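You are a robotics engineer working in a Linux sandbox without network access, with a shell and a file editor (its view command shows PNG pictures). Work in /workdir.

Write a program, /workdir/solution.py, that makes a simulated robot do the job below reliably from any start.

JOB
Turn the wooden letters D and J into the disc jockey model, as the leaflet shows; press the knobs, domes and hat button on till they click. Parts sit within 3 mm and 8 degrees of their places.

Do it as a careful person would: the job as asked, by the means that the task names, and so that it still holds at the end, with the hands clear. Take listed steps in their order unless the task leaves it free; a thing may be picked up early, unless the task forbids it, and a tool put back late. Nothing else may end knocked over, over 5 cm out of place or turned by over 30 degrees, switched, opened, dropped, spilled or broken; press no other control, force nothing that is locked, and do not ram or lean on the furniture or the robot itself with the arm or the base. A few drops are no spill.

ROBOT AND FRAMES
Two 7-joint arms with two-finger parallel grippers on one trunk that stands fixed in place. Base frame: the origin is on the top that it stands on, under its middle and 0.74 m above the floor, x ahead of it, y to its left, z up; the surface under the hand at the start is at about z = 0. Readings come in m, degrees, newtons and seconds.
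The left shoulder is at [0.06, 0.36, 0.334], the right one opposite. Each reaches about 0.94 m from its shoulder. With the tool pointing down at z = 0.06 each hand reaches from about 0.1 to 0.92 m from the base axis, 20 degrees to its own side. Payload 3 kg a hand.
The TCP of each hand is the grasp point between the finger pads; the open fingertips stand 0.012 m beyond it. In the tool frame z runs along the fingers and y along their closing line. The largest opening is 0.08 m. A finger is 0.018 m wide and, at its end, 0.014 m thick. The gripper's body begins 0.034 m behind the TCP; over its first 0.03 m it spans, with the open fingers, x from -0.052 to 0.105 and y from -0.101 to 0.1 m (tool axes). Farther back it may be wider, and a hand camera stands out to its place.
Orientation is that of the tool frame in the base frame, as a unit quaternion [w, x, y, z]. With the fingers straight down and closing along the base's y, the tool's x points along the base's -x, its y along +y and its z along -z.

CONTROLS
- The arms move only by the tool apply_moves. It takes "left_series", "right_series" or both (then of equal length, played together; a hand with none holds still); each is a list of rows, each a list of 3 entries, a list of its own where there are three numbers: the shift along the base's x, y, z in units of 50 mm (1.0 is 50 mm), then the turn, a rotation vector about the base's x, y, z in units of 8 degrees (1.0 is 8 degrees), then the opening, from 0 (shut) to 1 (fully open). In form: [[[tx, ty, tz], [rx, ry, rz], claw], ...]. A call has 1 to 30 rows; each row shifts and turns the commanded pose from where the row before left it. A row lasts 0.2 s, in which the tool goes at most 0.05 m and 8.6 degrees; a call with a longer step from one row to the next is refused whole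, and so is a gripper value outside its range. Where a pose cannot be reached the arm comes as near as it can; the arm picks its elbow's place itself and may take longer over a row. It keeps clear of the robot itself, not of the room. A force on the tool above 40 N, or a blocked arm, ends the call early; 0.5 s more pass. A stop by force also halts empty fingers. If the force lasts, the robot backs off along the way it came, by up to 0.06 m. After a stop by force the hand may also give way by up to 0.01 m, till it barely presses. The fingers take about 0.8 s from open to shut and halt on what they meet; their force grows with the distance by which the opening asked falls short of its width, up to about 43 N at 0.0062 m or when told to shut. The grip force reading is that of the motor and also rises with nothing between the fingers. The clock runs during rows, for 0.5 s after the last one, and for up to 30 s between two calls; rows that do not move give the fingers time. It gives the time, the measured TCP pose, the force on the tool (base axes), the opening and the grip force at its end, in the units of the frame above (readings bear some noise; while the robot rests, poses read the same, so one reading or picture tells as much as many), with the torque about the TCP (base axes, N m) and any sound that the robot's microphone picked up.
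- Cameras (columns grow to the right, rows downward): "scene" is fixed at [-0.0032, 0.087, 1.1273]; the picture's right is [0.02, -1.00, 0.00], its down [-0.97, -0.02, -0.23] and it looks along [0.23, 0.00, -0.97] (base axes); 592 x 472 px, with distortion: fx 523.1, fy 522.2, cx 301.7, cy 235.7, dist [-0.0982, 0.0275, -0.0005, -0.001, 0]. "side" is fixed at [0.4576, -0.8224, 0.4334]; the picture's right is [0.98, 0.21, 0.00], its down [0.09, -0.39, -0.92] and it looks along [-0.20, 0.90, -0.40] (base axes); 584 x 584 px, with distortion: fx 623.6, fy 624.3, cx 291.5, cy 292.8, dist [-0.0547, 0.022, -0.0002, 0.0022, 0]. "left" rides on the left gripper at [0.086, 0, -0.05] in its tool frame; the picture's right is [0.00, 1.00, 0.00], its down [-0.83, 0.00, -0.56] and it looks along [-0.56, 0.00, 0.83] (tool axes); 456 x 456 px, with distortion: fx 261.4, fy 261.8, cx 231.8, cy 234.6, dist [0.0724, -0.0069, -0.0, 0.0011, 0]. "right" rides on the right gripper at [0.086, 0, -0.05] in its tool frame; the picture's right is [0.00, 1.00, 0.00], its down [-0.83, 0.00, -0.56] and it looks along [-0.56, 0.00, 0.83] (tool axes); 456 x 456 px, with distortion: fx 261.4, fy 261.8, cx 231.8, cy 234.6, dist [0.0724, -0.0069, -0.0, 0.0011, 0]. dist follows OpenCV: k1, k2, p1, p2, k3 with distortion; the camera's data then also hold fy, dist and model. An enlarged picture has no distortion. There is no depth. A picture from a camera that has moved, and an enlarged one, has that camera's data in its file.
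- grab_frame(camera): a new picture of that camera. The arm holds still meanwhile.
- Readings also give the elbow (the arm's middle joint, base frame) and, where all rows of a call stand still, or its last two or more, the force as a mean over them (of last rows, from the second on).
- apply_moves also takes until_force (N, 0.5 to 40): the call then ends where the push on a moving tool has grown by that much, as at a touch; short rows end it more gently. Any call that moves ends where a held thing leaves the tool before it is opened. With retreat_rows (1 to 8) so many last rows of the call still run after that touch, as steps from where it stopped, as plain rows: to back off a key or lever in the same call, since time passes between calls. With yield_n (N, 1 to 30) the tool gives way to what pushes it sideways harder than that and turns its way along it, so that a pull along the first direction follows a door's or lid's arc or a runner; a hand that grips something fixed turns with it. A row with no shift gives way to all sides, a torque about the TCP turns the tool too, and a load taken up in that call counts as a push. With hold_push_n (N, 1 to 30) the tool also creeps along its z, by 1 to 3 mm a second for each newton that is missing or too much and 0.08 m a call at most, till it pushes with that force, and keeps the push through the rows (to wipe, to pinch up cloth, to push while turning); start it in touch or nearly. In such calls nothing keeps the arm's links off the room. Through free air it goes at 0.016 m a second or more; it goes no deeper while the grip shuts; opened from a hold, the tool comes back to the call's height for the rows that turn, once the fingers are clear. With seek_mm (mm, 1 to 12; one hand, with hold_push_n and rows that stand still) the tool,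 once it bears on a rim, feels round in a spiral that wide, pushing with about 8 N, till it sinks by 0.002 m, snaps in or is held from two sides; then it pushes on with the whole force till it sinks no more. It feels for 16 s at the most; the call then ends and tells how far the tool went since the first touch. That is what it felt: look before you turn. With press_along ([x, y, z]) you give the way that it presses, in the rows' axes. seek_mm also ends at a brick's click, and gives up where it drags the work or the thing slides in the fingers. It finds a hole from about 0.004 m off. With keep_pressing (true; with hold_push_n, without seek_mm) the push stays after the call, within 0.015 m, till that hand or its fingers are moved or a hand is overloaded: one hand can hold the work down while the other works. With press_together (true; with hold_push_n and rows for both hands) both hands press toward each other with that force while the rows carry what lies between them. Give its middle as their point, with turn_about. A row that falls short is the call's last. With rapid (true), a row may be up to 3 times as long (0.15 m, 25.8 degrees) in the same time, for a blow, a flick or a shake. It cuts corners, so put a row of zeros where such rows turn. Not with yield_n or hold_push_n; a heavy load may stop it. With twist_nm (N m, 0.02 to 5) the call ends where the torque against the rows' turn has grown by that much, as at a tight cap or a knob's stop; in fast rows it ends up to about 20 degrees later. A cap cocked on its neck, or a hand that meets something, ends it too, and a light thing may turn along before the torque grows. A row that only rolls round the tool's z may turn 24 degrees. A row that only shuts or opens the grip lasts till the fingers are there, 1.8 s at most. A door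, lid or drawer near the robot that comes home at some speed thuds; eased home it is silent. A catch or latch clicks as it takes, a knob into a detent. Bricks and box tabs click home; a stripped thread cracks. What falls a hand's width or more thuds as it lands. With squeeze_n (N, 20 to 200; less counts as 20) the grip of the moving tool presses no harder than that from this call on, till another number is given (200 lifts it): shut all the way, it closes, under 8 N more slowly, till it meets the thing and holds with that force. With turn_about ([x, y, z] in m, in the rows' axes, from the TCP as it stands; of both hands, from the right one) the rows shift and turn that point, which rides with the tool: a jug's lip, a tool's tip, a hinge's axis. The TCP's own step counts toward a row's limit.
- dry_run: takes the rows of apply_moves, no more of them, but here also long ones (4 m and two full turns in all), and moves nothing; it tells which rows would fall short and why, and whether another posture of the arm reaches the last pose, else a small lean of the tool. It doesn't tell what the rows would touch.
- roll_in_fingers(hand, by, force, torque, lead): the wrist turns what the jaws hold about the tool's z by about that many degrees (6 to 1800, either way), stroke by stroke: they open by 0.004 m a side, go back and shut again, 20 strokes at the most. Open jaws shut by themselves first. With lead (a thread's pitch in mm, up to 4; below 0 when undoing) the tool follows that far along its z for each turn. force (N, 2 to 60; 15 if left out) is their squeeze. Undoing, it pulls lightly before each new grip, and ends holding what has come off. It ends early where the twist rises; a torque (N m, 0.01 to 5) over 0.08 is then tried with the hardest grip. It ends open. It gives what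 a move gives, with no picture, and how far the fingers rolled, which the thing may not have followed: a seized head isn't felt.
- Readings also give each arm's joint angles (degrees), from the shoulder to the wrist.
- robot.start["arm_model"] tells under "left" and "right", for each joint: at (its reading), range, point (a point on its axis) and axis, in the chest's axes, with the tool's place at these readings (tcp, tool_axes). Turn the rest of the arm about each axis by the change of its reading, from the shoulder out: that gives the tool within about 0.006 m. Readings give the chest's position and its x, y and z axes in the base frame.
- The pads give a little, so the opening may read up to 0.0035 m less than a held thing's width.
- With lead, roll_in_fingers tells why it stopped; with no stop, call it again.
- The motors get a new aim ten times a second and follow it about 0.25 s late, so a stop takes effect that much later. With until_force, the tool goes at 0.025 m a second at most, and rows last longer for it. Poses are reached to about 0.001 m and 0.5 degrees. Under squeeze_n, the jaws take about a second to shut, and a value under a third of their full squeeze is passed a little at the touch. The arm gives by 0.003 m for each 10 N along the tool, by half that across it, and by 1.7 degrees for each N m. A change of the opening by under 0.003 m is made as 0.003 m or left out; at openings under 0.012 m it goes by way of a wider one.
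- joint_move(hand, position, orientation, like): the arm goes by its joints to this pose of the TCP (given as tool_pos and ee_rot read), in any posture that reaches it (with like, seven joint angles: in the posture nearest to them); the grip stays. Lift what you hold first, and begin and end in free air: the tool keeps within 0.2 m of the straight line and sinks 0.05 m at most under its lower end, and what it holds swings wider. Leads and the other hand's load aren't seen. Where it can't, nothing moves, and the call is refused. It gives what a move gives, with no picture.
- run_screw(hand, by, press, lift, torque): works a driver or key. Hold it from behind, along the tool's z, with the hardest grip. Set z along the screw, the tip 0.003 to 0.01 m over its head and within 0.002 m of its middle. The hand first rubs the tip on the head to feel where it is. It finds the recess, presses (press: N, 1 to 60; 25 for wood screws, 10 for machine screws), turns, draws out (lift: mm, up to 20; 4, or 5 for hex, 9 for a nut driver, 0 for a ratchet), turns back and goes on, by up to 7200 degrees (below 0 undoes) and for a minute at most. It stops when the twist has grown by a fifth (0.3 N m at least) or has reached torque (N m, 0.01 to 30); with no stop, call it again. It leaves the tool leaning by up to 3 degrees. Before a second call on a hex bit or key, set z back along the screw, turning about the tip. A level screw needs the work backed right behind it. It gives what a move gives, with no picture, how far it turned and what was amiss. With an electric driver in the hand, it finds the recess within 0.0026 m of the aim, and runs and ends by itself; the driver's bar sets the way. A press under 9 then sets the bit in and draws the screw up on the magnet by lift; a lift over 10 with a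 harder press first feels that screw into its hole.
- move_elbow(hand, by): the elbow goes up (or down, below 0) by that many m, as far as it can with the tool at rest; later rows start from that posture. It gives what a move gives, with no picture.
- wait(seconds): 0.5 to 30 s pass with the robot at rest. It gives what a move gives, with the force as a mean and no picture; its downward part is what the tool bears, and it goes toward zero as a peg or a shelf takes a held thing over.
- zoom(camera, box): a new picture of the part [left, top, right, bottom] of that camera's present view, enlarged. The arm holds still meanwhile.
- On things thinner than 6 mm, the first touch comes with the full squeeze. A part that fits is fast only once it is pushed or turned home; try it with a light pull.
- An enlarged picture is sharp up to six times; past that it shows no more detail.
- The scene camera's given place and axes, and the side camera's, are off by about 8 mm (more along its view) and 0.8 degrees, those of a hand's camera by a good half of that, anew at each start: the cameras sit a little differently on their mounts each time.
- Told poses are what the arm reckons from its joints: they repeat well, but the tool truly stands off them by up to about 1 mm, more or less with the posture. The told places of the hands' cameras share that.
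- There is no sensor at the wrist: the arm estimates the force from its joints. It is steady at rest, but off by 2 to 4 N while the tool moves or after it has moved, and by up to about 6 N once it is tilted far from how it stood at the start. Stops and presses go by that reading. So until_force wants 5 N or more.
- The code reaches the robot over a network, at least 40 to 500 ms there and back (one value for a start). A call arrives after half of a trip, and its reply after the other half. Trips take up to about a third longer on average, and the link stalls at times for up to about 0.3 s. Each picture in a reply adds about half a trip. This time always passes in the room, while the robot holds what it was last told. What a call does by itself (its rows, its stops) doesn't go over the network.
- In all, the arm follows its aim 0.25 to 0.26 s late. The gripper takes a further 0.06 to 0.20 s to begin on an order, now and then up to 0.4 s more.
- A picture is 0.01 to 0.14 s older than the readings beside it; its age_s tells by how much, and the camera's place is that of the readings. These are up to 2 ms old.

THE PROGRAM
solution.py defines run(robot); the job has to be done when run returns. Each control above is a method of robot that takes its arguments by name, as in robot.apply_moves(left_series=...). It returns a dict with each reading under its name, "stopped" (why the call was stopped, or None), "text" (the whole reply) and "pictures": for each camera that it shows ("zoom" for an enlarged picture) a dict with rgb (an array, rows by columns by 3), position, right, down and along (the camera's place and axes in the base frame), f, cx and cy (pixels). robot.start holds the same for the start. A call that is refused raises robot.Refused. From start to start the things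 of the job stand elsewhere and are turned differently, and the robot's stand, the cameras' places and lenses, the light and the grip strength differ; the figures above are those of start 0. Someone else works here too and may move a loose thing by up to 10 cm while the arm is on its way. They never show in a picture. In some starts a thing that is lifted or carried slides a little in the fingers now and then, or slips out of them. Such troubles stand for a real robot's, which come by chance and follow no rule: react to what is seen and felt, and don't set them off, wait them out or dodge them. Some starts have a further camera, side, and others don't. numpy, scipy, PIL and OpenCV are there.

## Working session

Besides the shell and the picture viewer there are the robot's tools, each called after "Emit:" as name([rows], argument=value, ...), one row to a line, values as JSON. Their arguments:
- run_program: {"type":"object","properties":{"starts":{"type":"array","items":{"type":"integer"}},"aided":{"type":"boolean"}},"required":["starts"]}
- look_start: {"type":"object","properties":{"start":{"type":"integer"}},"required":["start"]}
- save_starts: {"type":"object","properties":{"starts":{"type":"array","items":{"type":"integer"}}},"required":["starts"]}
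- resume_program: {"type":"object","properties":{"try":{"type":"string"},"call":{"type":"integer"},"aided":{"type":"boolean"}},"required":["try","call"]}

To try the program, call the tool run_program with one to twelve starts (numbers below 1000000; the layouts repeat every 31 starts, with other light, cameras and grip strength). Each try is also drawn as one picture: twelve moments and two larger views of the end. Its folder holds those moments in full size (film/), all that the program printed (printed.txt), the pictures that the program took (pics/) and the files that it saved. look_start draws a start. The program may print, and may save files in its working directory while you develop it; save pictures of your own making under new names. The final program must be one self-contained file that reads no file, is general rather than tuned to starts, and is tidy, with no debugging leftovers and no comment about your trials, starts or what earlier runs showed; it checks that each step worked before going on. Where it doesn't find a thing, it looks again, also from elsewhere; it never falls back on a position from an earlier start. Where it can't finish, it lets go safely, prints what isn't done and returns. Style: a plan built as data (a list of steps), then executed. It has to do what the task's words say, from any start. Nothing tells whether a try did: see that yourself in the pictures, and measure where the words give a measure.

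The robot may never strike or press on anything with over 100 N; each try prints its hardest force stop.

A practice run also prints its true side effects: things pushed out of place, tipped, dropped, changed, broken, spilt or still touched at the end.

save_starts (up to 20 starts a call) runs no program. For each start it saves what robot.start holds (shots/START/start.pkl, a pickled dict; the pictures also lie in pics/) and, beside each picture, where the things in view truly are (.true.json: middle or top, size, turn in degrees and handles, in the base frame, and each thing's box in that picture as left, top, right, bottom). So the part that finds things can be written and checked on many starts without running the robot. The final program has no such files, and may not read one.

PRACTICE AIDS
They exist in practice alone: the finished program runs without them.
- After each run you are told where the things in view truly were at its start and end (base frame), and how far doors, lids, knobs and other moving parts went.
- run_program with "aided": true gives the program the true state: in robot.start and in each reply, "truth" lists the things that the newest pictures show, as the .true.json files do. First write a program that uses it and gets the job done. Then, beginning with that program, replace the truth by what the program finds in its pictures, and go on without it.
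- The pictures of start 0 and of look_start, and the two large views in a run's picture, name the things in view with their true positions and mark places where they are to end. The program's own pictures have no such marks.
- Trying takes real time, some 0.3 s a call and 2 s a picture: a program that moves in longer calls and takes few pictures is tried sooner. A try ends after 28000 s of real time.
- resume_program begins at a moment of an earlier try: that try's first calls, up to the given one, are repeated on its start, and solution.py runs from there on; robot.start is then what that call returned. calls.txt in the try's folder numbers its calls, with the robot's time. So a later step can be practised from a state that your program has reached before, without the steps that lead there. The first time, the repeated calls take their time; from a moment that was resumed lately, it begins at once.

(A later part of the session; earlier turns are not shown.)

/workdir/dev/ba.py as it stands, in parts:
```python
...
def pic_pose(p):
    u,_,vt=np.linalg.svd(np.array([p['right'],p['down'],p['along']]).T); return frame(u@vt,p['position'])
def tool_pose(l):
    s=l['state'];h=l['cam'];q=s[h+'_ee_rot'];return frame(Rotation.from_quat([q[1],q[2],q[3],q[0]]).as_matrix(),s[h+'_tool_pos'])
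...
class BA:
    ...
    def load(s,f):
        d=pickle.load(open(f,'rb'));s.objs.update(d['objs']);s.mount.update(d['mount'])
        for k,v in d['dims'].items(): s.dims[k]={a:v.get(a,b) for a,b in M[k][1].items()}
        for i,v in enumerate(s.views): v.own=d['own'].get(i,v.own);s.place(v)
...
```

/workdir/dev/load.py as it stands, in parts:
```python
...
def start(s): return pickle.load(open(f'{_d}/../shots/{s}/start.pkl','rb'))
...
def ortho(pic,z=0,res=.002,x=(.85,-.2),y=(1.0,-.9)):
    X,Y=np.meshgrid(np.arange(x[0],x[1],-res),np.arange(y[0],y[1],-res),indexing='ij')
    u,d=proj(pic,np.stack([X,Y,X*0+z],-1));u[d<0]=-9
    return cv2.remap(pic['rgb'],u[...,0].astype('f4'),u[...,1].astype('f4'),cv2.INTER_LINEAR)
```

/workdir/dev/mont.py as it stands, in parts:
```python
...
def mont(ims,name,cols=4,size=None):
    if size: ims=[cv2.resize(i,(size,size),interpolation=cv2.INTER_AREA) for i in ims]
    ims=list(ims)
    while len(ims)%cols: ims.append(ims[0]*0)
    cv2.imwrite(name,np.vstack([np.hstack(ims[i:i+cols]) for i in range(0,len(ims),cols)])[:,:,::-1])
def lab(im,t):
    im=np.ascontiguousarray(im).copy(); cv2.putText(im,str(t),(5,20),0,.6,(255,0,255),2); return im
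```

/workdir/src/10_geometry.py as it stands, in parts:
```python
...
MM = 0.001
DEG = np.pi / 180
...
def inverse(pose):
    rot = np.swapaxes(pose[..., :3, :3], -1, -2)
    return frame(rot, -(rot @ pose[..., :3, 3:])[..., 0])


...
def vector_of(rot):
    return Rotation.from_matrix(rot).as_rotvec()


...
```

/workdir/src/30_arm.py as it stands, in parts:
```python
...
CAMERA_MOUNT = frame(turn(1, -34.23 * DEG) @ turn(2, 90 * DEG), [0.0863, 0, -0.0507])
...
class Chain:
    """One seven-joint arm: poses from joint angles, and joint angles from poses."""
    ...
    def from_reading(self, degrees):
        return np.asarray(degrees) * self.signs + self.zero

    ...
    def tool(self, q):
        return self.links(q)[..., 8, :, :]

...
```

```bash
cd /workdir; cat dev/models.py dev/models2.py dev/ba.py dev/mont.py; ls start0/pics shots/0 shots/0/pics pics | head -50
```

```text
from load import *
W='wood'
def at(p,x=0,y=0,z=0): return p+[x,y,z]
M={}
def model(**init):
    def d(f): M[f.__name__]=(f,init); return f
    return d
@model(w=44,d=40,h=61,r=3,ph=9,b=1,R1=15,z1=19,R2=8.5,z2=45,r1=4.5,r2=3,t1=1.8,t2=1.5)
def speaker(w,d,h,r,ph,b,R1,z1,R2,z2,r1,r2,t1,t2):
    P=[('black',slab(w,d,(0,h))),(W,peg(r,h,ph,b))]
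    for R,z,q,t in((R1,z1,r1,t1),(R2,z2,r2,t2)):
        P+=[(c,upright(at(patch(a,0,i+1),0,z),-d/2)) for i,(c,a) in enumerate((('grey',R),('black',R-t),('grey',q)))]
    return P
@model(w=28,d=48,h=14,r=2.5,ph=7,b=.8,y=12)
def mixer(w,d,h,r,ph,b,y): return [('purple',slab(w,d,(0,h)))]+[(W,at(peg(r,h,ph,b),0,s*y)) for s in(1,-1)]
@model(w=136,d=54,h=9,tw=8,td=18,th=8,b=1,x=42,r=3.5)
def desk(w,d,h,tw,td,th,b,x,r): return [('yellow',slab(w,d,(0,h))),(W,tenon(tw,td,h,th,b))]+[('hole',at(patch(r,h),s*x)) for s in(1,-1)]
@model(w=38,d=24,h=46,tw=20,td=8,th=10,b=1)
def trousers(w,d,h,tw,td,th,b): return [('blue',slab(w,d,(0,h))),(W,tenon(tw,td,h,th,b))]
@model(w=72,d=24,h=38,wb=38,z1=18,z2=24,wt=36,tw=14,td=7,th=10,b=1,x=27,sw=7,sh=9)
def shirt(w,d,h,wb,z1,z2,wt,tw,td,th,b,x,sw,sh):
    return [('green',prism([(s*a,z) for s in(1,-1) for a,z in((wb/2,0),(w/2,z1),(w/2,z2))],d)),('green',slab(wt,d,(z2,h))),(W,tenon(tw,td,h,th,b))]+[(W,at(tenon(sw,sw,z2,sh,b),s*x)) for s in(1,-1)]
@model(r=12,h=40,c=.6,pr=3,ph=21,b=1)
def leg(r,h,c,pr,ph,b): return [('white',lathe([(r,0),(r,h-c),(r-c,h)])),(W,peg(pr,h,ph,b))]
@model(r=21,h=9,lr=8.2,hr=4.4)
def record(r,h,lr,hr): return [('black',lathe([(r,0),(r,h)],48)),('yellow',patch(lr,h)),('black',patch(hr,h,2))]
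@model(r=7,h=15,c=1.5,ch=1.5)
def knob(r,h,c,ch): return [('orange',lathe([(r,0),(r,h-ch),(r-c,h)]))]
@model(r=8,h=14,c=1.5,ch=1.5,hr=3.5)
def button(r,h,c,ch,hr): return [('white',lathe([(r,0),(r,h-ch),(r-c,h)])),('hole',patch(hr,0,-1))]
@model(r=11,h=24,z1=14,r2=9.5,z2=19,r3=5.5,z3=22.6)
def dome(r,h,z1,r2,z2,r3,z3): return [('pink',lathe([(r,0),(r,z1),(r2,z2),(r3,z3),(.3,h)]))]
@model(w=250,d=160,h=18,lx=42,ly=-38,r=3,ph=11,ty=30,tw=20,td=8,th=11,sx=98,sy=35,sw=20,sd=8,b=1)
def stage(w,d,h,lx,ly,r,ph,ty,tw,td,th,sx,sy,sw,sd,b):
    return [(W,slab(w,d,(0,h))),(W,at(tenon(tw,td,h,th,b),0,ty))]+[(W,at(peg(r,h,ph,b),s*lx,ly)) for s in(1,-1)]+[(W,at(tenon(sw,sd,h,th,b),s*sx,sy)) for s in(1,-1)]
try: exec(open('models2.py').read())
except FileNotFoundError: pass
@model(w=46,d=20,R=15,zh=27,xi=11,zi=13,r=5,zb=45,h=54,xb=14,tw=14,td=8,th=7,b=1.2)
def head(w,d,R,zh,xi,zi,r,zb,h,xb,tw,td,th,b):
    a=w/2;A=np.linspace(180,270,7)
    outer=[(-a,zh)]+arc((R-a,R),R,A)+arc((a-R,R),R,A+90)+[(a,zb)]
    inner=[(-xi,zh)]+arc((r-xi,zi+r),r,A)+arc((xi-r,zi+r),r,A+90)+[(xi,zb)]
    return [('orange',p) for p in band(outer,inner,d)+[block((-xb,a),(-d/2,d/2),(zb,h))]]+[(W,tenon(tw,td,h,th,b))]
@model(w=52,d=20,z0=8,h=34,xi=14,zi=10,hi=25,tw=7,th=8,b=1,r=2.5,ph=8,pb=1)
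def hat(w,d,z0,h,xi,zi,hi,tw,th,b,r,ph,pb):
    A=np.linspace(0,180,17)
    outer=arc((0,z0),(w/2,h-z0),A);inner=arc((0,zi),(xi,hi-zi),A)
    return [('red',p) for p in band(outer,inner,d)+[prism([(-w/2,0),(w/2,0),outer[0],inner[0],inner[-1],outer[-1]],d)]]+[(W,tenon(tw,tw,h-1,th+1,b)),(W,peg(r,h+th,ph,pb))]
@model(bw=19,bd=16,bh=8,d=12,zc=-29,Ro=34,Ri=28.5,Ho=35,Hi=29.5,cz=-51,cr=13,x0=29,x1=31.5,x2=38,x3=40.5,r0=11,r3=10.5,hw=7.6)
def phones(bw,bd,bh,d,zc,Ro,Ri,Ho,Hi,cz,cr,x0,x1,x2,x3,r0,r3,hw):
    o=[(Ro,cz+8)]+arc((0,zc),(Ro,Ho),np.linspace(0,77,9));i=[(Ri,cz+8)]+arc((0,zc),(Ri,Hi),np.linspace(0,75,9))
    half=band(o,i,d)+[lathe([(r0,x0),(cr,x1),(cr,x2),(r3,x3)],24)[:,::-1]+[0,0,cz]]
    return [('teal',p*[s,1,1]) for p in half for s in(1,-1)]+[('teal',slab(bw,bd,(0,bh))),('hole',slab(hw,hw,(-.03,bh+.03)))]
@model(w=16,d=18,h=13,ax=-3,ay=-11,az=6,ex=-14,ey=-25,ez=5,hx=-17,hy=-48,hz=5,r=5,R=6)
def reach(w,d,h,ax,ay,az,ex,ey,ez,hx,hy,hz,r,R):
    return [('green',slab(w,d,(0,h)))]+[(W,p) for p in limb([(ax,ay,az),(ex,ey,ez),(hx,hy,hz)],r)+[ball((hx,hy,hz),R)]]
@model(w=16,d=18,h=13,ax=11,ay=0,az=6,ex=24,ey=-2,ez=9,hx=25,hy=-3,hz=38,r=5,R=6,k=2)
def raised(w,d,h,ax,ay,az,ex,ey,ez,hx,hy,hz,r,R,k):
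    a,e,t=np.array([(ax,ay,az),(ex,ey,ez),(hx,hy,hz)])
    return [('green',slab(w,d,(0,h)))]+[(W,p) for p in limb([a,e+k*unit(a-e),e+k*unit(t-e),t],r)+[ball(t,R)]]
from models import *
import json,copy
from scipy import sparse
from scipy.sparse.linalg import spsolve
def pic_pose(p):
    u,_,vt=np.linalg.svd(np.array([p['right'],p['down'],p['along']]).T); return frame(u@vt,p['position'])
def tool_pose(l):
    s=l['state'];h=l['cam'];q=s[h+'_ee_rot'];return frame(Rotation.from_quat([q[1],q[2],q[3],q[0]]).as_matrix(),s[h+'_tool_pos'])
def finger_shape():
    return Shape([('black',block((-9,9),(0,8),(-6,12))),('white',block((-9,9),(8,14.5),(-6,12))),('white',np.vstack([block((-9,9),(7,15),(-6,)),block((-10.5,10.5),(14,27),(-34,))]))])
FS=finger_shape()
def corners(name,p): return np.vstack([c for _,c in M[name][0](**p)])*MM
class BA:
    def __init__(s): s.views=[];s.objs={};s.mount={};s.dims={};s.fixed={};s.tool=False
    def add(s,l,objs,key=None):
        v=View(l['pic'],None);v.l=l;v.key=key or l['cam'];v.objs=objs;v.own=np.eye(4);s.mount.setdefault(v.key,np.eye(4));s.views.append(v);s.place(v)
    def place(s,v):
        base=tool_pose(v.l)@CAMERA_MOUNT if s.tool else pic_pose(v.l['pic'])
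        v.pose=base@v.own@s.mount[v.key];T=base@v.own@inverse(CAMERA_MOUNT);w=v.l['state'][v.l['cam']+'_gripper_width']
        v.riders=[(FS,T@frame(turn(2,a))@frame(pos=[0,w/2,0])) for a in(0,np.pi)]
    def obj(s,key,name,pose): s.objs[key]=[name,pose]; s.dims.setdefault(name,dict(M[name][1]))
    def shape(s,n): return Shape(M[n][0](**s.dims[n]))
    def step(s,reach,dims=True,own=(.0007,.002),dsig=1.5,only=None,mount=True):
        idx={};n=0
        def slot(k,m):
            nonlocal n
            if k not in idx: idx[k]=np.arange(n,n+m);n+=m
            return idx[k]
        names={s.objs[o][0] for v in s.views for o in v.objs if only is None or o in only}
        sh={k:s.shape(k) for k in names};D={}
        for k in names:
            D[k]=np.array([(corners(k,{**s.dims[k],a:b+.01})-sh[k].corners)/.01 for a,b in s.dims[k].items()])
        rows=[];stat=[]
        for vi,v in enumerate(s.views):
            for o in v.objs:
                if only is not None and o not in only: continue
                k,P=s.objs[o];e=visible_edges(v,sh[k],P,[],500)
                if len(e.share)<8: continue
                X=carry(P,e.points(sh[k]));px=v.project(X)[0];off,w=match_edges(v,e,px,reach);v.dbg=(px,px+off[:,None]*e.across,w)
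                Jo=motion_jacobian(v,X,e.across,P[:3,3]);Jc=-motion_jacobian(v,X,e.across,v.eye);R=v.pose[:3,:3];Jc=np.c_[Jc[:,:3]@R,Jc[:,3:]@R]
                dd=D[k][:,e.ends[:,0]]*(1-e.share[:,None])+D[k][:,e.ends[:,1]]*e.share[:,None]
                Jd=np.einsum('pnj,nj->np',dd,Jo[:,:3]@P[:3,:3])*dims
                rows.append((np.r_[slot(('o',o),6),slot(('m',v.key),6),slot(('v',vi),6),slot(('d',k),len(D[k]))],np.c_[Jo,Jc*mount,Jc,Jd],off,w))
                stat.append((o,np.median(abs(off[w>.3])) if (w>.3).any() else 9))
        pri=np.zeros(n);cur=np.zeros(n)
        for (t,k),i in idx.items():
            if t=='o': pri[i]=1/np.array([.02]*3+[.3]*3)**2
            if t=='m': pri[i]=1/np.array([.01]*3+[.02]*3)**2
            if t=='v': pri[i]=1/np.repeat(own,3)**2;cur[i]=np.r_[s.views[k].own[:3,3],vector_of(s.views[k].own[:3,:3])]
            if t=='d': pri[i]=[1e6 if a in s.fixed.get(k,()) else 1/dsig**2 for a in s.dims[k]];cur[i]=[(b-M[k][1][a])*(a in s.fixed.get(k,())) for a,b in s.dims[k].items()]
        x=np.zeros(n);sig=max(.5,reach/4)
        for it in range(6):
            H=np.diag(pri);g=-pri*cur
            for i,J,r,w in rows:
                ww=w/(1+((r-J@x[i])/(sig*(2 if it<2 else 1)))**2)**(1 if it<3 else 2)/(2*sig)**2;H[np.ix_(i,i)]+=J.T@(J*ww[:,None]);g[i]+=J.T@(ww*r)
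            x=np.linalg.solve(H,g)
        s.sd={k:np.sqrt(np.diag(np.linalg.inv(H))[i]) for k,i in idx.items() if k[0] in'dm'} if reach<4 else {}
        for (t,k),i in idx.items():
            d=x[i]
            if t=='o': s.objs[k][1]=nudged(s.objs[k][1],d,s.objs[k][1][:3,3])
            if t=='m': s.mount[k]=s.mount[k]@frame(rot_of(d[3:]),d[:3])
            if t=='v': s.views[k].own=s.views[k].own@frame(rot_of(d[3:]),d[:3])
            if t=='d': s.dims[k]={a:b+c for (a,b),c in zip(s.dims[k].items(),d)}
        for v in s.views: s.place(v);v.blurs={}
        return {o:round(float(np.mean([b for a,b in stat if a==o])),2) for o in dict(stat)}
    def report(s,names=None):
        for k,m in s.mount.items(): print(k,(m[:3,3]/MM).round(2),(vector_of(m[:3,:3])/DEG).round(3))
        O=np.array([np.r_[v.own[:3,3]/MM,vector_of(v.own[:3,:3])/DEG] for v in s.views]);print('own rms',np.sqrt((O**2).mean(0)).round(3))
        for k,d in s.dims.items():
            if names is None or k in names: print(k,', '.join('%s=%.2f'%a for a in d.items()))
    def draw(s,objs,f,cols=6,size=330,crop=None):
        ims=[]
        for o in objs:
            k,P=s.objs[o];sh=s.shape(k)
            for i,v in enumerate(s.views):
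                if o in v.objs:
                    im=cv2.resize(v.l['pic']['rgb'],None,fx=2,fy=2,interpolation=cv2.INTER_CUBIC);e=visible_edges(v,sh,P,[],400)
                    for p in v.project(carry(P,e.points(sh)))[0]: cv2.circle(im,tuple(np.round((p*2+.5)*8).astype(int)),14,(0,255,255) if k not in('phones',) else (255,0,0),-1,cv2.LINE_AA,3)
                    ims.append(lab(im,i))
        mont(ims,f,cols,size)
    def save(s,f): pickle.dump(dict(objs=s.objs,mount=s.mount,dims=s.dims,own={id_:v.own for id_,v in enumerate(s.views)}),open(f,'wb'))
    def load(s,f):
        d=pickle.load(open(f,'rb'));s.objs.update(d['objs']);s.mount.update(d['mount'])
        for k,v in d['dims'].items(): s.dims[k]={a:v.get(a,b) for a,b in M[k][1].items()}
        for i,v in enumerate(s.views): v.own=d['own'].get(i,v.own);s.place(v)
NAMES={'toy speaker':'speaker','mixer block':'mixer','desk top':'desk','trouser block':'trousers','shirt block':'shirt','desk leg':'leg','toy record':'record','mixer knob':'knob','dome':'dome','model stage':'stage','button':'button','j-shaped head':'head','d-shaped hat':'hat','toy headphones':'phones','reaching arm':'reach','raised arm':'raised'}
def setup():
    L=pickle.load(open('../runs/006_start0/log.pkl','rb'));b=BA();T={}
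    for t in json.load(open('../shots/0/pics/000_scene.true.json'))['things']: T.setdefault(t['name'],t)
    T['dome']=dict(centre=[.375,.28,.017],yaw=0,foot_top_z=[.006]);T['button']=dict(centre=[.265,-.067,.008],yaw=0,foot_top_z=[0])
    for a,n in NAMES.items():
        t=T[a]
        if n in M: b.obj(n,n,frame(turn(2,t['yaw']*DEG),t['centre'][:2]+t['foot_top_z'][:1]))
    for l in L:
        if l['tag'] in NAMES: b.add(l,[NAMES[l['tag']]] if NAMES[l['tag']] in M else [])
    b.fixed=dict(speaker='wd',mixer='wd',desk='wd',trousers='wd',shirt='wd',stage='wd',leg='r',record='r',knob='r');b.fixed={k:list(v) for k,v in b.fixed.items()}
    return b
import cv2,numpy as np,pickle
def mont(ims,name,cols=4,size=None):
    if size: ims=[cv2.resize(i,(size,size),interpolation=cv2.INTER_AREA) for i in ims]
    ims=list(ims)
    while len(ims)%cols: ims.append(ims[0]*0)
    cv2.imwrite(name,np.vstack([np.hstack(ims[i:i+cols]) for i in range(0,len(ims),cols)])[:,:,::-1])
def lab(im,t):
    im=np.ascontiguousarray(im).copy(); cv2.putText(im,str(t),(5,20),0,.6,(255,0,255),2); return im
pics:

shots/0:
pics
start.pkl

shots/0/pics:
000_left.json
000_left.png
000_left.true.json
000_right.json
000_right.png
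000_right.true.json
000_scene.json
000_scene.png
000_scene.true.json
000_side.json
000_side.png
000_side.true.json

start0/pics:
000_left.json
000_left.png
000_right.json
000_right.png
000_scene.json
000_scene.png
000_side.json
000_side.png
```

View /workdir/start0/pics/000_scene.png

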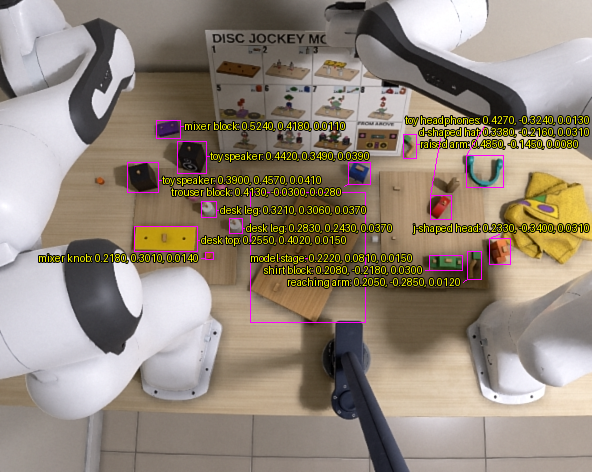

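View /workdir/start0/pics/000_side.png

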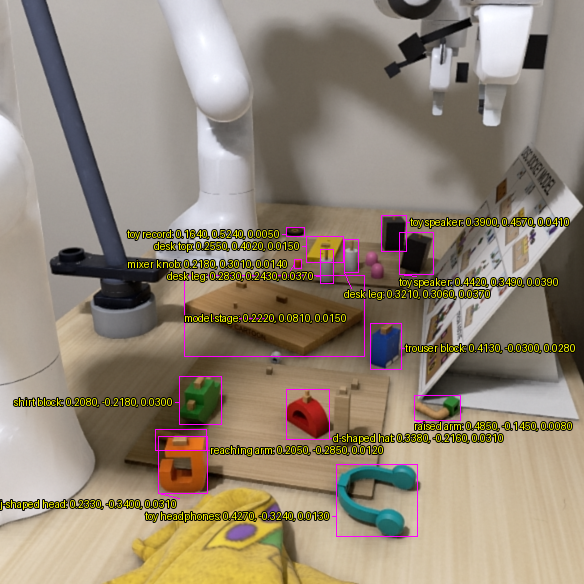

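```bash
cd /workdir; ls runs/004_start0 runs/004_start0/pics | head -60; ls runs/005_start0 runs/006_start0; cd dev; python -c "
import pickle
for r in ('005','006'):
    L=pickle.load(open(f'../runs/{r}_start0/log.pkl','rb'))
    print([(i,l['tag'][:8],l['cam'][0]) for i,l in enumerate(L)])
"
```

```text
runs/004_start0:
calls.txt
film
film.png
pics
printed.txt
solution.py

runs/004_start0/pics:
000_left.json
000_left.png
000_right.json
000_right.png
000_scene.json
000_scene.png
000_side.json
000_side.png
001_zoom.json
001_zoom.png
002_zoom.json
002_zoom.png
003_zoom.json
003_zoom.png
004_zoom.json
004_zoom.png
005_zoom.json
005_zoom.png
007_right.json
007_right.png
008_zoom.json
008_zoom.png
010_zoom.json
010_zoom.png
011_zoom.json
011_zoom.png
012_zoom.json
012_zoom.png
013_zoom.json
013_zoom.png
014_zoom.json
014_zoom.png
015_zoom.json
015_zoom.png
016_zoom.json
016_zoom.png
017_zoom.json
017_zoom.png
runs/005_start0:
calls.txt
film
film.png
log.pkl
pics
printed.txt
solution.py

runs/006_start0:
calls.txt
film
film.png
log.pkl
pics
printed.txt
solution.py
[(0, '', 'l'), (1, 'cal', 'l'), (2, 'calz', 'l'), (3, 'cal', 'l'), (4, 'calz', 'l'), (5, 'cal', 'l'), (6, 'calz', 'l'), (7, 'cal', 'l'), (8, 'calz', 'l'), (9, 'cal', 'l'), (10, 'calz', 'l'), (11, 'cal', 'l'), (12, 'calz', 'l'), (13, 'cal', 'l'), (14, 'calz', 'l'), (15, 'cal', 'l'), (16, 'calz', 'l'), (17, 'finger1', 'l'), (18, 'fz1', 'l'), (19, 'fz1', 'l'), (20, 'finger0.', 'l'), (21, 'fz0.5', 'l'), (22, 'fz0.5', 'l'), (23, 'finger0', 'l'), (24, 'fz0', 'l'), (25, 'cal', 'r'), (26, 'calz', 'r'), (27, 'cal', 'r'), (28, 'calz', 'r'), (29, 'cal', 'r'), (30, 'calz', 'r'), (31, 'cal', 'r'), (32, 'calz', 'r'), (33, 'cal', 'r'), (34, 'calz', 'r'), (35, 'cal', 'r'), (36, 'calz', 'r'), (37, 'cal', 'r'), (38, 'calz', 'r'), (39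, 'finger1', 'r'), (40, 'fz1', 'r'), (41, 'fz1', 'r'), (42, 'finger0.', 'r'), (43, 'fz0.5', 'r'), (44, 'fz0.5', 'r'), (45, 'finger0', 'r'), (46, 'fz0', 'r')]
[(0, 'finger', 'l'), (1, 'fz', 'l'), (2, 'fz', 'l'), (3, 'finger', 'l'), (4, 'fz', 'l'), (5, 'fz', 'l'), (6, 'finger', 'l'), (7, 'fz', 'l'), (8, 'fz', 'l'), (9, 'toy spea', 'l'), (10, 'toy spea', 'l'), (11, 'toy spea', 'l'), (12, 'toy spea', 'l'), (13, 'toy spea', 'l'), (14, 'toy spea', 'l'), (15, 'desk leg', 'l'), (16, 'desk leg', 'l'), (17, 'desk leg', 'l'), (18, 'desk leg', 'l'), (19, 'toy reco', 'l'), (20, 'toy reco', 'l'), (21, 'toy reco', 'l'), (22, 'desk top', 'l'), (23, 'desk top', 'l'), (24, 'desk top', 'l'), (25, 'desk top', 'l'), (26, 'desk top', 'l'), (27, 'mixer bl', 'l'), (28, 'mixer bl', 'l'), (29, 'mixer bl', 'l'), (30, 'mixer bl', 'l'), (31, 'mixer kn', 'l'), (32, 'mixer kn', 'l'), (33, 'dome', 'l'), (34, 'dome', 'l'), (35, 'dome', 'l'), (36, 'model st', 'l'), (37, 'wide', 'l'), (38, 'model st', 'l'), (39, 'wide', 'l'), (40, 'model st', 'l'), (41, 'wide', 'l'), (42, 'model st', 'l'), (43, 'wide', 'l'), (44, 'model st', 'l'), (45, 'wide', 'l'), (46, 'model st', 'l'), (47, 'wide', 'l'), (48, 'finger', 'r'), (49, 'fz', 'r'), (50, 'fz', 'r'), (51, 'finger', 'r'), (52, 'fz', 'r'), (53, 'fz', 'r'), (54, 'finger', 'r'), (55, 'fz', 'r'), (56, 'fz', 'r'), (57, 'trouser ', 'r'), (58, 'trouser ', 'r'), (59, 'trouser ', 'r'), (60, 'trouser ', 'r'), (61, 'trouser ', 'r'), (62, 'shirt bl', 'r'), (63, 'shirt bl', 'r'), (64, 'shirt bl', 'r'), (65, 'shirt bl', 'r'), (66, 'shirt bl', 'r'), (67, 'shirt bl', 'r'), (68, 'reaching', 'r'), (69, 'reaching', 'r'), (70, 'reaching', 'r'), (71, 'reaching', 'r'), (72, 'reaching', 'r'), (73, 'raised a', 'r'), (74, 'raised a', 'r'), (75, 'raised a', 'r'), (76, 'raised a', 'r'), (77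, 'raised a', 'r'), (78, 'j-shaped', 'r'), (79, 'j-shaped', 'r'), (80, 'j-shaped', 'r'), (81, 'j-shaped', 'r'), (82, 'j-shaped', 'r'), (83, 'd-shaped', 'r'), (84, 'd-shaped', 'r'), (85, 'd-shaped', 'r'), (86, 'd-shaped', 'r'), (87, 'd-shaped', 'r'), (88, 'd-shaped', 'r'), (89, 'toy head', 'r'), (90, 'toy head', 'r'), (91, 'toy head', 'r'), (92, 'toy head', 'r'), (93, 'toy head', 'r'), (94, 'toy head', 'r'), (95, 'button', 'r'), (96, 'button', 'r'), (97, 'button', 'r'), (98, 'button', 'r'), (99, 'model st', 'r'), (100, 'wide', 'r'), (101, 'model st', 'r'), (102, 'wide', 'r'), (103, 'model st', 'r'), (104, 'wide', 'r'), (105, 'model st', 'r'), (106, 'wide', 'r'), (107, 'model st', 'r'), (108, 'wide', 'r'), (109, 'model st', 'r'), (110, 'wide', 'r')]
```

```bash
cd /workdir/dev; python -c "
from mont import *
import cv2
ims=[cv2.imread(f'../runs/004_start0/pics/{i:03d}_zoom.png')[:,:,::-1] for i in (8,10,11,12,13,14,15,16,17)]
mont(ims,'../tmp/a.png',3,456)
L=pickle.load(open('../runs/006_start0/log.pkl','rb'))
mont([lab(L[i]['pic']['rgb'],i) for i in (0,1,2,3,4,5,6,7,8,48,49,50)],'../tmp/b.png',3,456)
"
```

```text
(no output)
```

View /workdir/tmp/a.png

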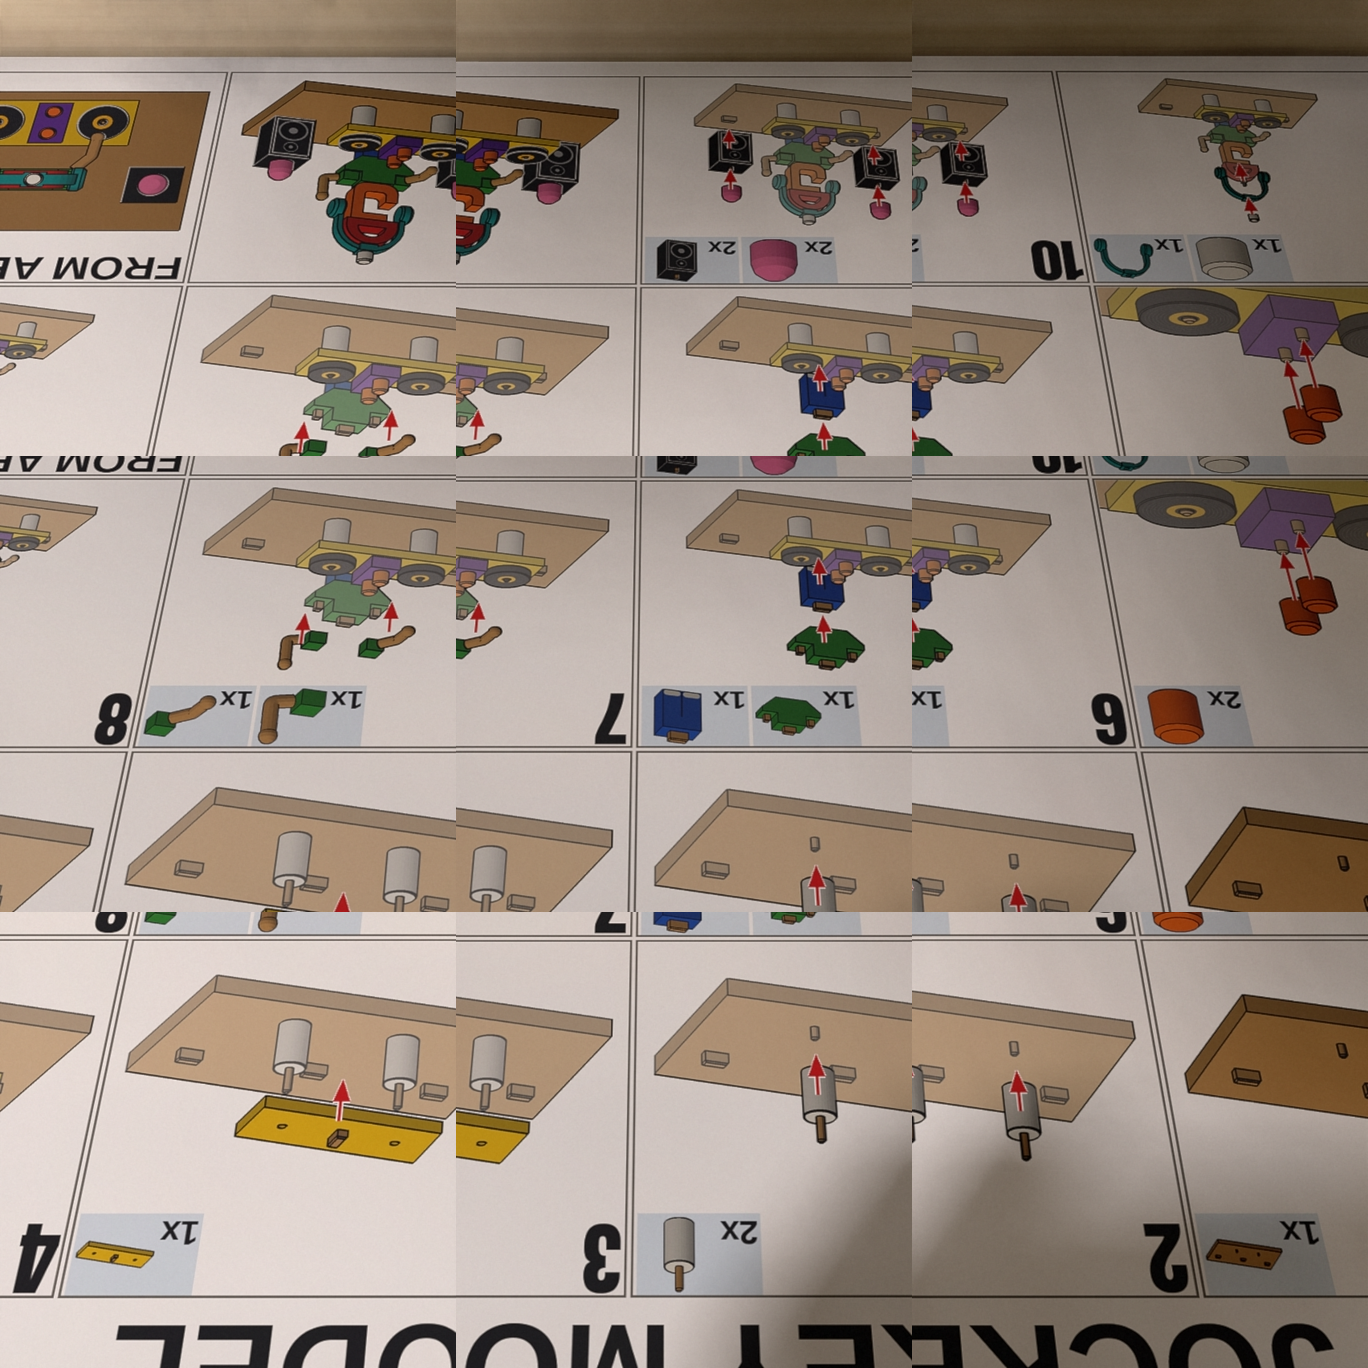

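View /workdir/tmp/b.png

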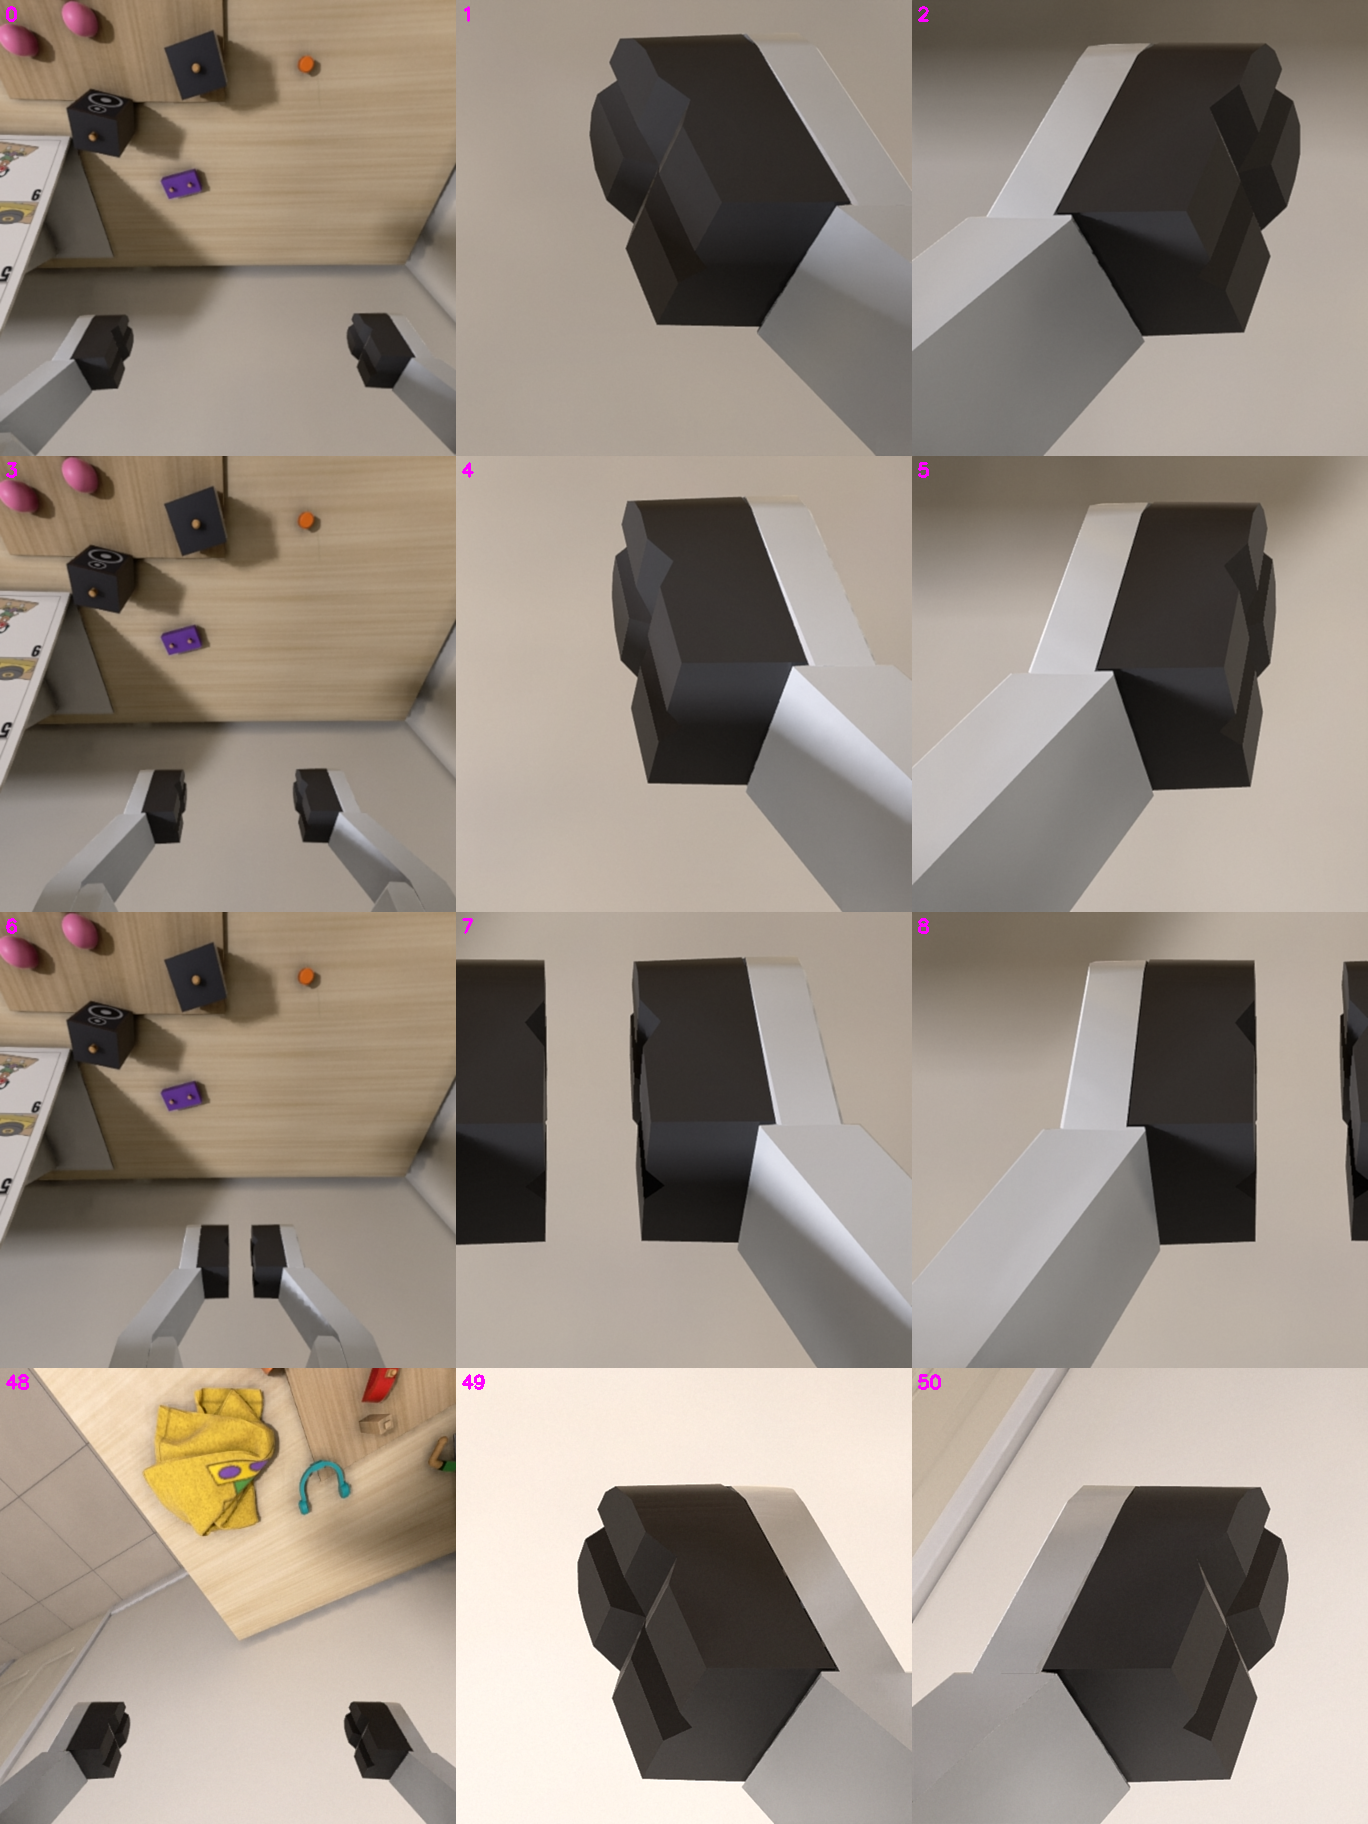

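```bash
cd /workdir/dev; cat > /tmp/t1.py <<'E'
import sys; sys.path.insert(0,'/workdir/dev')
from ba import *
np.set_printoptions(suppress=True,linewidth=200)
L=pickle.load(open('../runs/006_start0/log.pkl','rb'))
st=start(0)
for i,l in enumerate(L):
    if i%4 : continue
    T=tool_pose(l);C=pic_pose(l['pic'])@inverse(CAMERA_MOUNT);c=Chain(l['cam'],st);F=c.tool(c.from_reading(l['state'][l['cam']+'_joint angles']))
    print(i,l['cam'][0],T[:3,3].round(2),'cam-tool',((C[:3,3]-T[:3,3])/MM).round(2),(vector_of(C[:3,:3]@T[:3,:3].T)/DEG).round(2),'fk-tool',((F[:3,3]-T[:3,3])/MM).round(2),(vector_of(F[:3,:3]@T[:3,:3].T)/DEG).round(2))
for s in range(31):
    T={}
    for cam in ('scene','side','left','right'):
        try:
            for t in json.load(open(f'../shots/{s}/pics/000_{cam}.true.json'))['things']: T.setdefault(t['name'],t)
        except FileNotFoundError: pass
    f=lambda n:(T[n]['centre'][:2],T[n]['yaw']) if n in T else None
    print(s,f('desk top'),f('d-shaped hat'),f('model stage'))
E
python /tmp/t1.py
```

```text
0 l [0.46 0.49 0.3 ] cam-tool [0.94 0.53 0.16] [ 0.09 -0.04  0.03] fk-tool [ 0.3  -0.23  0.42] [ 0.01 -0.1   0.02]
4 l [0.46 0.49 0.3 ] cam-tool [0.93 0.52 0.15] [ 0.09 -0.04  0.03] fk-tool [ 0.3  -0.23  0.42] [ 0.01 -0.1   0.02]
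8 l [0.46 0.49 0.3 ] cam-tool [0.93 0.52 0.25] [ 0.09 -0.04  0.03] fk-tool [ 0.3  -0.23  0.52] [ 0.01 -0.1   0.02]
12 l [0.42 0.42 0.11] cam-tool [0.9  0.99 0.21] [-0.01 -0.04  0.03] fk-tool [0.74 0.19 0.29] [-0.12 -0.12  0.04]
16 l [0.34 0.22 0.12] cam-tool [1.02 0.44 0.03] [ 0.08  0.09 -0.06] fk-tool [ 0.2  -0.4   0.07] [ 0.03  0.13 -0.1 ]
20 l [0.15 0.57 0.05] cam-tool [ 1.02  0.28 -0.14] [0.09 0.05 0.01] fk-tool [0.15 0.13 0.16] [0.04 0.07 0.01]
24 l [0.3  0.39 0.08] cam-tool [ 1.07  1.   -0.02] [ 0.04 -0.05  0.  ] fk-tool [ 0.03 -0.01  0.07] [-0.06 -0.01 -0.1 ]
28 l [0.53 0.51 0.11] cam-tool [1.16 0.59 0.21] [ 0.13 -0.06 -0.01] fk-tool [ 0.27 -0.17 -0.14] [ 0.04  0.03 -0.14]
32 l [0.24 0.3  0.07] cam-tool [ 0.84  0.64 -0.17] [0.04 0.   0.08] fk-tool [0.32 0.11 0.04] [-0.09 -0.01  0.12]
36 l [0.37 0.01 0.13] cam-tool [ 0.82  0.53 -0.24] [ 0.05 -0.02  0.02] fk-tool [0.09 0.03 0.08] [-0.01  0.01 -0.06]
40 l [0.3  0.03 0.25] cam-tool [ 0.8   0.56 -0.04] [ 0.13 -0.08 -0.08] fk-tool [0.3  0.18 0.05] [ 0.07 -0.08 -0.13]
44 l [ 0.15 -0.07  0.13] cam-tool [ 1.1   0.63 -0.06] [ 0.07 -0.01 -0.01] fk-tool [ 0.32  0.2  -0.29] [ 0.05 -0.    0.03]
48 r [ 0.35 -0.45  0.45] cam-tool [ 0.56 -1.18  0.44] [0.14 0.05 0.04] fk-tool [ 0.18 -0.13  0.12] [ 0.07  0.07 -0.01]
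52 r [ 0.35 -0.45  0.45] cam-tool [ 0.56 -1.19  0.44] [0.14 0.05 0.03] fk-tool [ 0.18 -0.13  0.12] [ 0.07  0.07 -0.01]
56 r [ 0.35 -0.45  0.45] cam-tool [ 0.56 -1.09  0.34] [0.14 0.05 0.03] fk-tool [ 0.18 -0.03  0.12] [ 0.07  0.07 -0.01]
60 r [ 0.39 -0.06  0.1 ] cam-tool [ 0.45 -0.84  0.56] [ 0.08 -0.05  0.02] fk-tool [0.5  0.14 0.1 ] [ 0.07 -0.04 -0.08]
64 r [ 0.24 -0.16  0.11] cam-tool [ 0.59 -0.87  0.25] [ 0.16 -0.02 -0.04] fk-tool [ 0.05 -0.5  -0.06] [ 0.08  0.04 -0.14]
68 r [ 0.27 -0.38  0.13] cam-tool [ 0.57 -0.64  0.44] [ 0.06 -0.02  0.03] fk-tool [-0.05  0.3   0.01] [ 0.09  0.08 -0.08]
72 r [ 0.23 -0.22  0.09] cam-tool [ 0.66 -1.02  0.48] [ 0.11 -0.05  0.12] fk-tool [-0.1  -0.1   0.06] [ 0.03 -0.03  0.07]
76 r [ 0.47 -0.09  0.1 ] cam-tool [ 0.58 -1.08  0.6 ] [0.08 0.01 0.06] fk-tool [ 0.21 -0.28 -0.13] [ 0.08  0.01 -0.07]
80 r [ 0.3  -0.31  0.11] cam-tool [ 0.63 -0.85  0.25] [0.02 0.06 0.06] fk-tool [-0.   -0.66 -0.24] [-0.03  0.11 -0.01]
84 r [ 0.33 -0.26  0.1 ] cam-tool [ 0.41 -0.9   0.38] [ 0.08 -0.02  0.16] fk-tool [ 0.34 -0.11 -0.08] [ 0.04 -0.    0.1 ]
88 r [ 0.35 -0.16  0.12] cam-tool [ 0.24 -0.81  0.21] [ 0.1  -0.08 -0.02] fk-tool [-0.01  0.61  0.39] [ 0.07 -0.09  0.03]
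92 r [ 0.45 -0.29  0.08] cam-tool [ 0.43 -1.09  0.01] [0.14 0.01 0.09] fk-tool [0.3  0.05 0.07] [ 0.08 -0.01 -0.01]
96 r [ 0.33 -0.    0.1 ] cam-tool [ 0.56 -1.04  0.12] [0.07 0.01 0.  ] fk-tool [ 0.33 -0.33 -0.21] [ 0.01  0.03 -0.06]
100 r [0.37 0.01 0.13] cam-tool [ 0.33 -0.99  0.36] [ 0.13 -0.08  0.06] fk-tool [-0.51 -0.58 -0.55] [-0.03  0.06  0.04]
104 r [0.22 0.16 0.26] cam-tool [ 0.37 -1.03  0.29] [0.11 0.   0.02] fk-tool [ 0.29 -0.51 -0.22] [ 0.02  0.03 -0.04]
108 r [ 0.14 -0.07  0.13] cam-tool [ 0.62 -0.98  0.45] [ 0.13 -0.05  0.07] fk-tool [-0.37  0.12  0.03] [ 0.09 -0.02  0.18]
0 ([0.255, 0.402], -90.0) ([0.338, -0.216], 145.0) ([0.222, 0.081], -26.0)
1 ([0.305, 0.152], -90.0) ([0.392, -0.449], 138.0) ([0.34, -0.17], -90.0)
2 ([0.255, 0.402], -90.0) ([0.298, -0.194], -108.0) ([0.29, 0.08], -90.0)
3 ([0.305, 0.352], -90.0) ([0.355, -0.221], -163.0) ([0.334, 0.035], -84.0)
4 ([0.305, 0.252], -90.0) ([0.4, -0.345], -5.0) ([0.288, -0.069], 89.0)
5 ([0.278, 0.415], -1.0) ([0.371, -0.193], -142.0) ([0.291, 0.12], -88.0)
6 ([0.305, 0.352], -90.0) ([0.365, -0.217], 8.0) ([0.364, 0.032], 73.0)
7 ([0.305, 0.252], -90.0) ([0.337, -0.355], 171.0) ([0.329, -0.079], -93.0)
8 ([0.305, 0.552], -90.0) ([0.298, -0.029], -97.0) ([0.319, 0.244], -88.0)
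9 ([0.305, 0.152], -90.0) ([0.373, -0.471], 75.0) ([0.34, -0.17], -90.0)
10 ([0.305, 0.352], -90.0) ([0.339, -0.263], 174.0) ([0.341, 0.004], 180.0)
11 ([0.302, 0.253], -89.0) ([0.303, -0.307], 153.0) ([0.324, -0.064], -92.0)
12 ([0.255, 0.402], -90.0) ([0.249, -0.164], -49.0) ([0.289, 0.072], -88.0)
13 ([0.305, 0.402], -90.0) ([0.357, -0.204], -94.0) ([0.339, 0.122], 172.0)
14 ([0.303, 0.452], -89.0) ([0.366, -0.137], 124.0) ([0.34, 0.13], -90.0)
15 ([0.305, 0.552], -90.0) ([0.359, 0.003], -10.0) ([0.353, 0.233], -93.0)
16 ([0.305, 0.402], -90.0) ([0.359, -0.241], 54.0) ([0.274, 0.086], 79.0)
17 ([0.305, 0.552], -90.0) ([0.28, -0.116], -4.0) ([0.287, 0.233], -158.0)
18 ([0.305, 0.452], -90.0) ([0.303, -0.105], 107.0) ([0.345, 0.137], -95.0)
19 ([0.305, 0.152], -90.0) ([0.366, -0.42], 20.0) ([0.335, -0.196], 20.0)
20 ([0.255, 0.402], -90.0) ([0.268, -0.195], -90.0) ([0.284, 0.07], -90.0)
21 ([0.305, 0.402], -90.0) ([0.349, -0.201], 146.0) ([0.34, 0.08], -90.0)
22 ([0.305, 0.152], -90.0) ([0.339, -0.404], 47.0) ([0.353, -0.17], -90.0)
23 ([0.254, 0.399], -89.0) ([0.257, -0.221], 160.0) ([0.29, 0.08], -90.0)
24 ([0.305, 0.252], -90.0) ([0.356, -0.329], 80.0) ([0.34, -0.07], -90.0)
25 ([0.307, 0.379], 81.0) ([0.36, -0.166], 50.0) ([0.379, 0.137], -98.0)
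26 ([0.255, 0.352], -90.0) ([0.238, -0.23], -67.0) ([0.22, 0.011], -161.0)
27 ([0.305, 0.365], -99.0) ([0.315, -0.298], 83.0) ([0.357, 0.021], 95.0)
28 ([0.228, 0.416], 107.0) ([0.257, -0.24], -179.0) ([0.282, 0.101], -177.0)
29 ([0.305, 0.402], -90.0) ([0.34, -0.233], 170.0) ([0.336, 0.061], -91.0)
30 ([0.305, 0.552], -90.0) ([0.391, -0.071], -127.0) ([0.338, 0.247], -89.0)
```

```bash
cd /workdir/dev; cat > /tmp/t1.py <<'E'
import sys; sys.path.insert(0,'/workdir/dev')
from load import *
D={0:(.255,.402),1:(.305,.152),2:(.255,.402),3:(.305,.352),4:(.305,.252),5:(.255,.402),6:(.305,.352),7:(.305,.252),8:(.305,.552),9:(.305,.152),10:(.305,.352),11:(.305,.252),12:(.255,.402),13:(.305,.402),14:(.305,.452),15:(.305,.552),16:(.305,.402),17:(.305,.552),18:(.305,.452),19:(.305,.152)}
ims=[]
for s in (2,3,4,6,7,8,9,10,11,12,13,14):
    p=start(s)['pictures']['scene'];ox,oy=D[s][0]-.305,D[s][1]-.402
    im=ortho(p,0,.0022,(.8+ox,-.0+ox),(.85+oy,-.65+oy))
    ims.append(lab(im,s))
mont(ims,'../tmp/a.png',2)
E
python /tmp/t1.py
```

```text
(no output)
```

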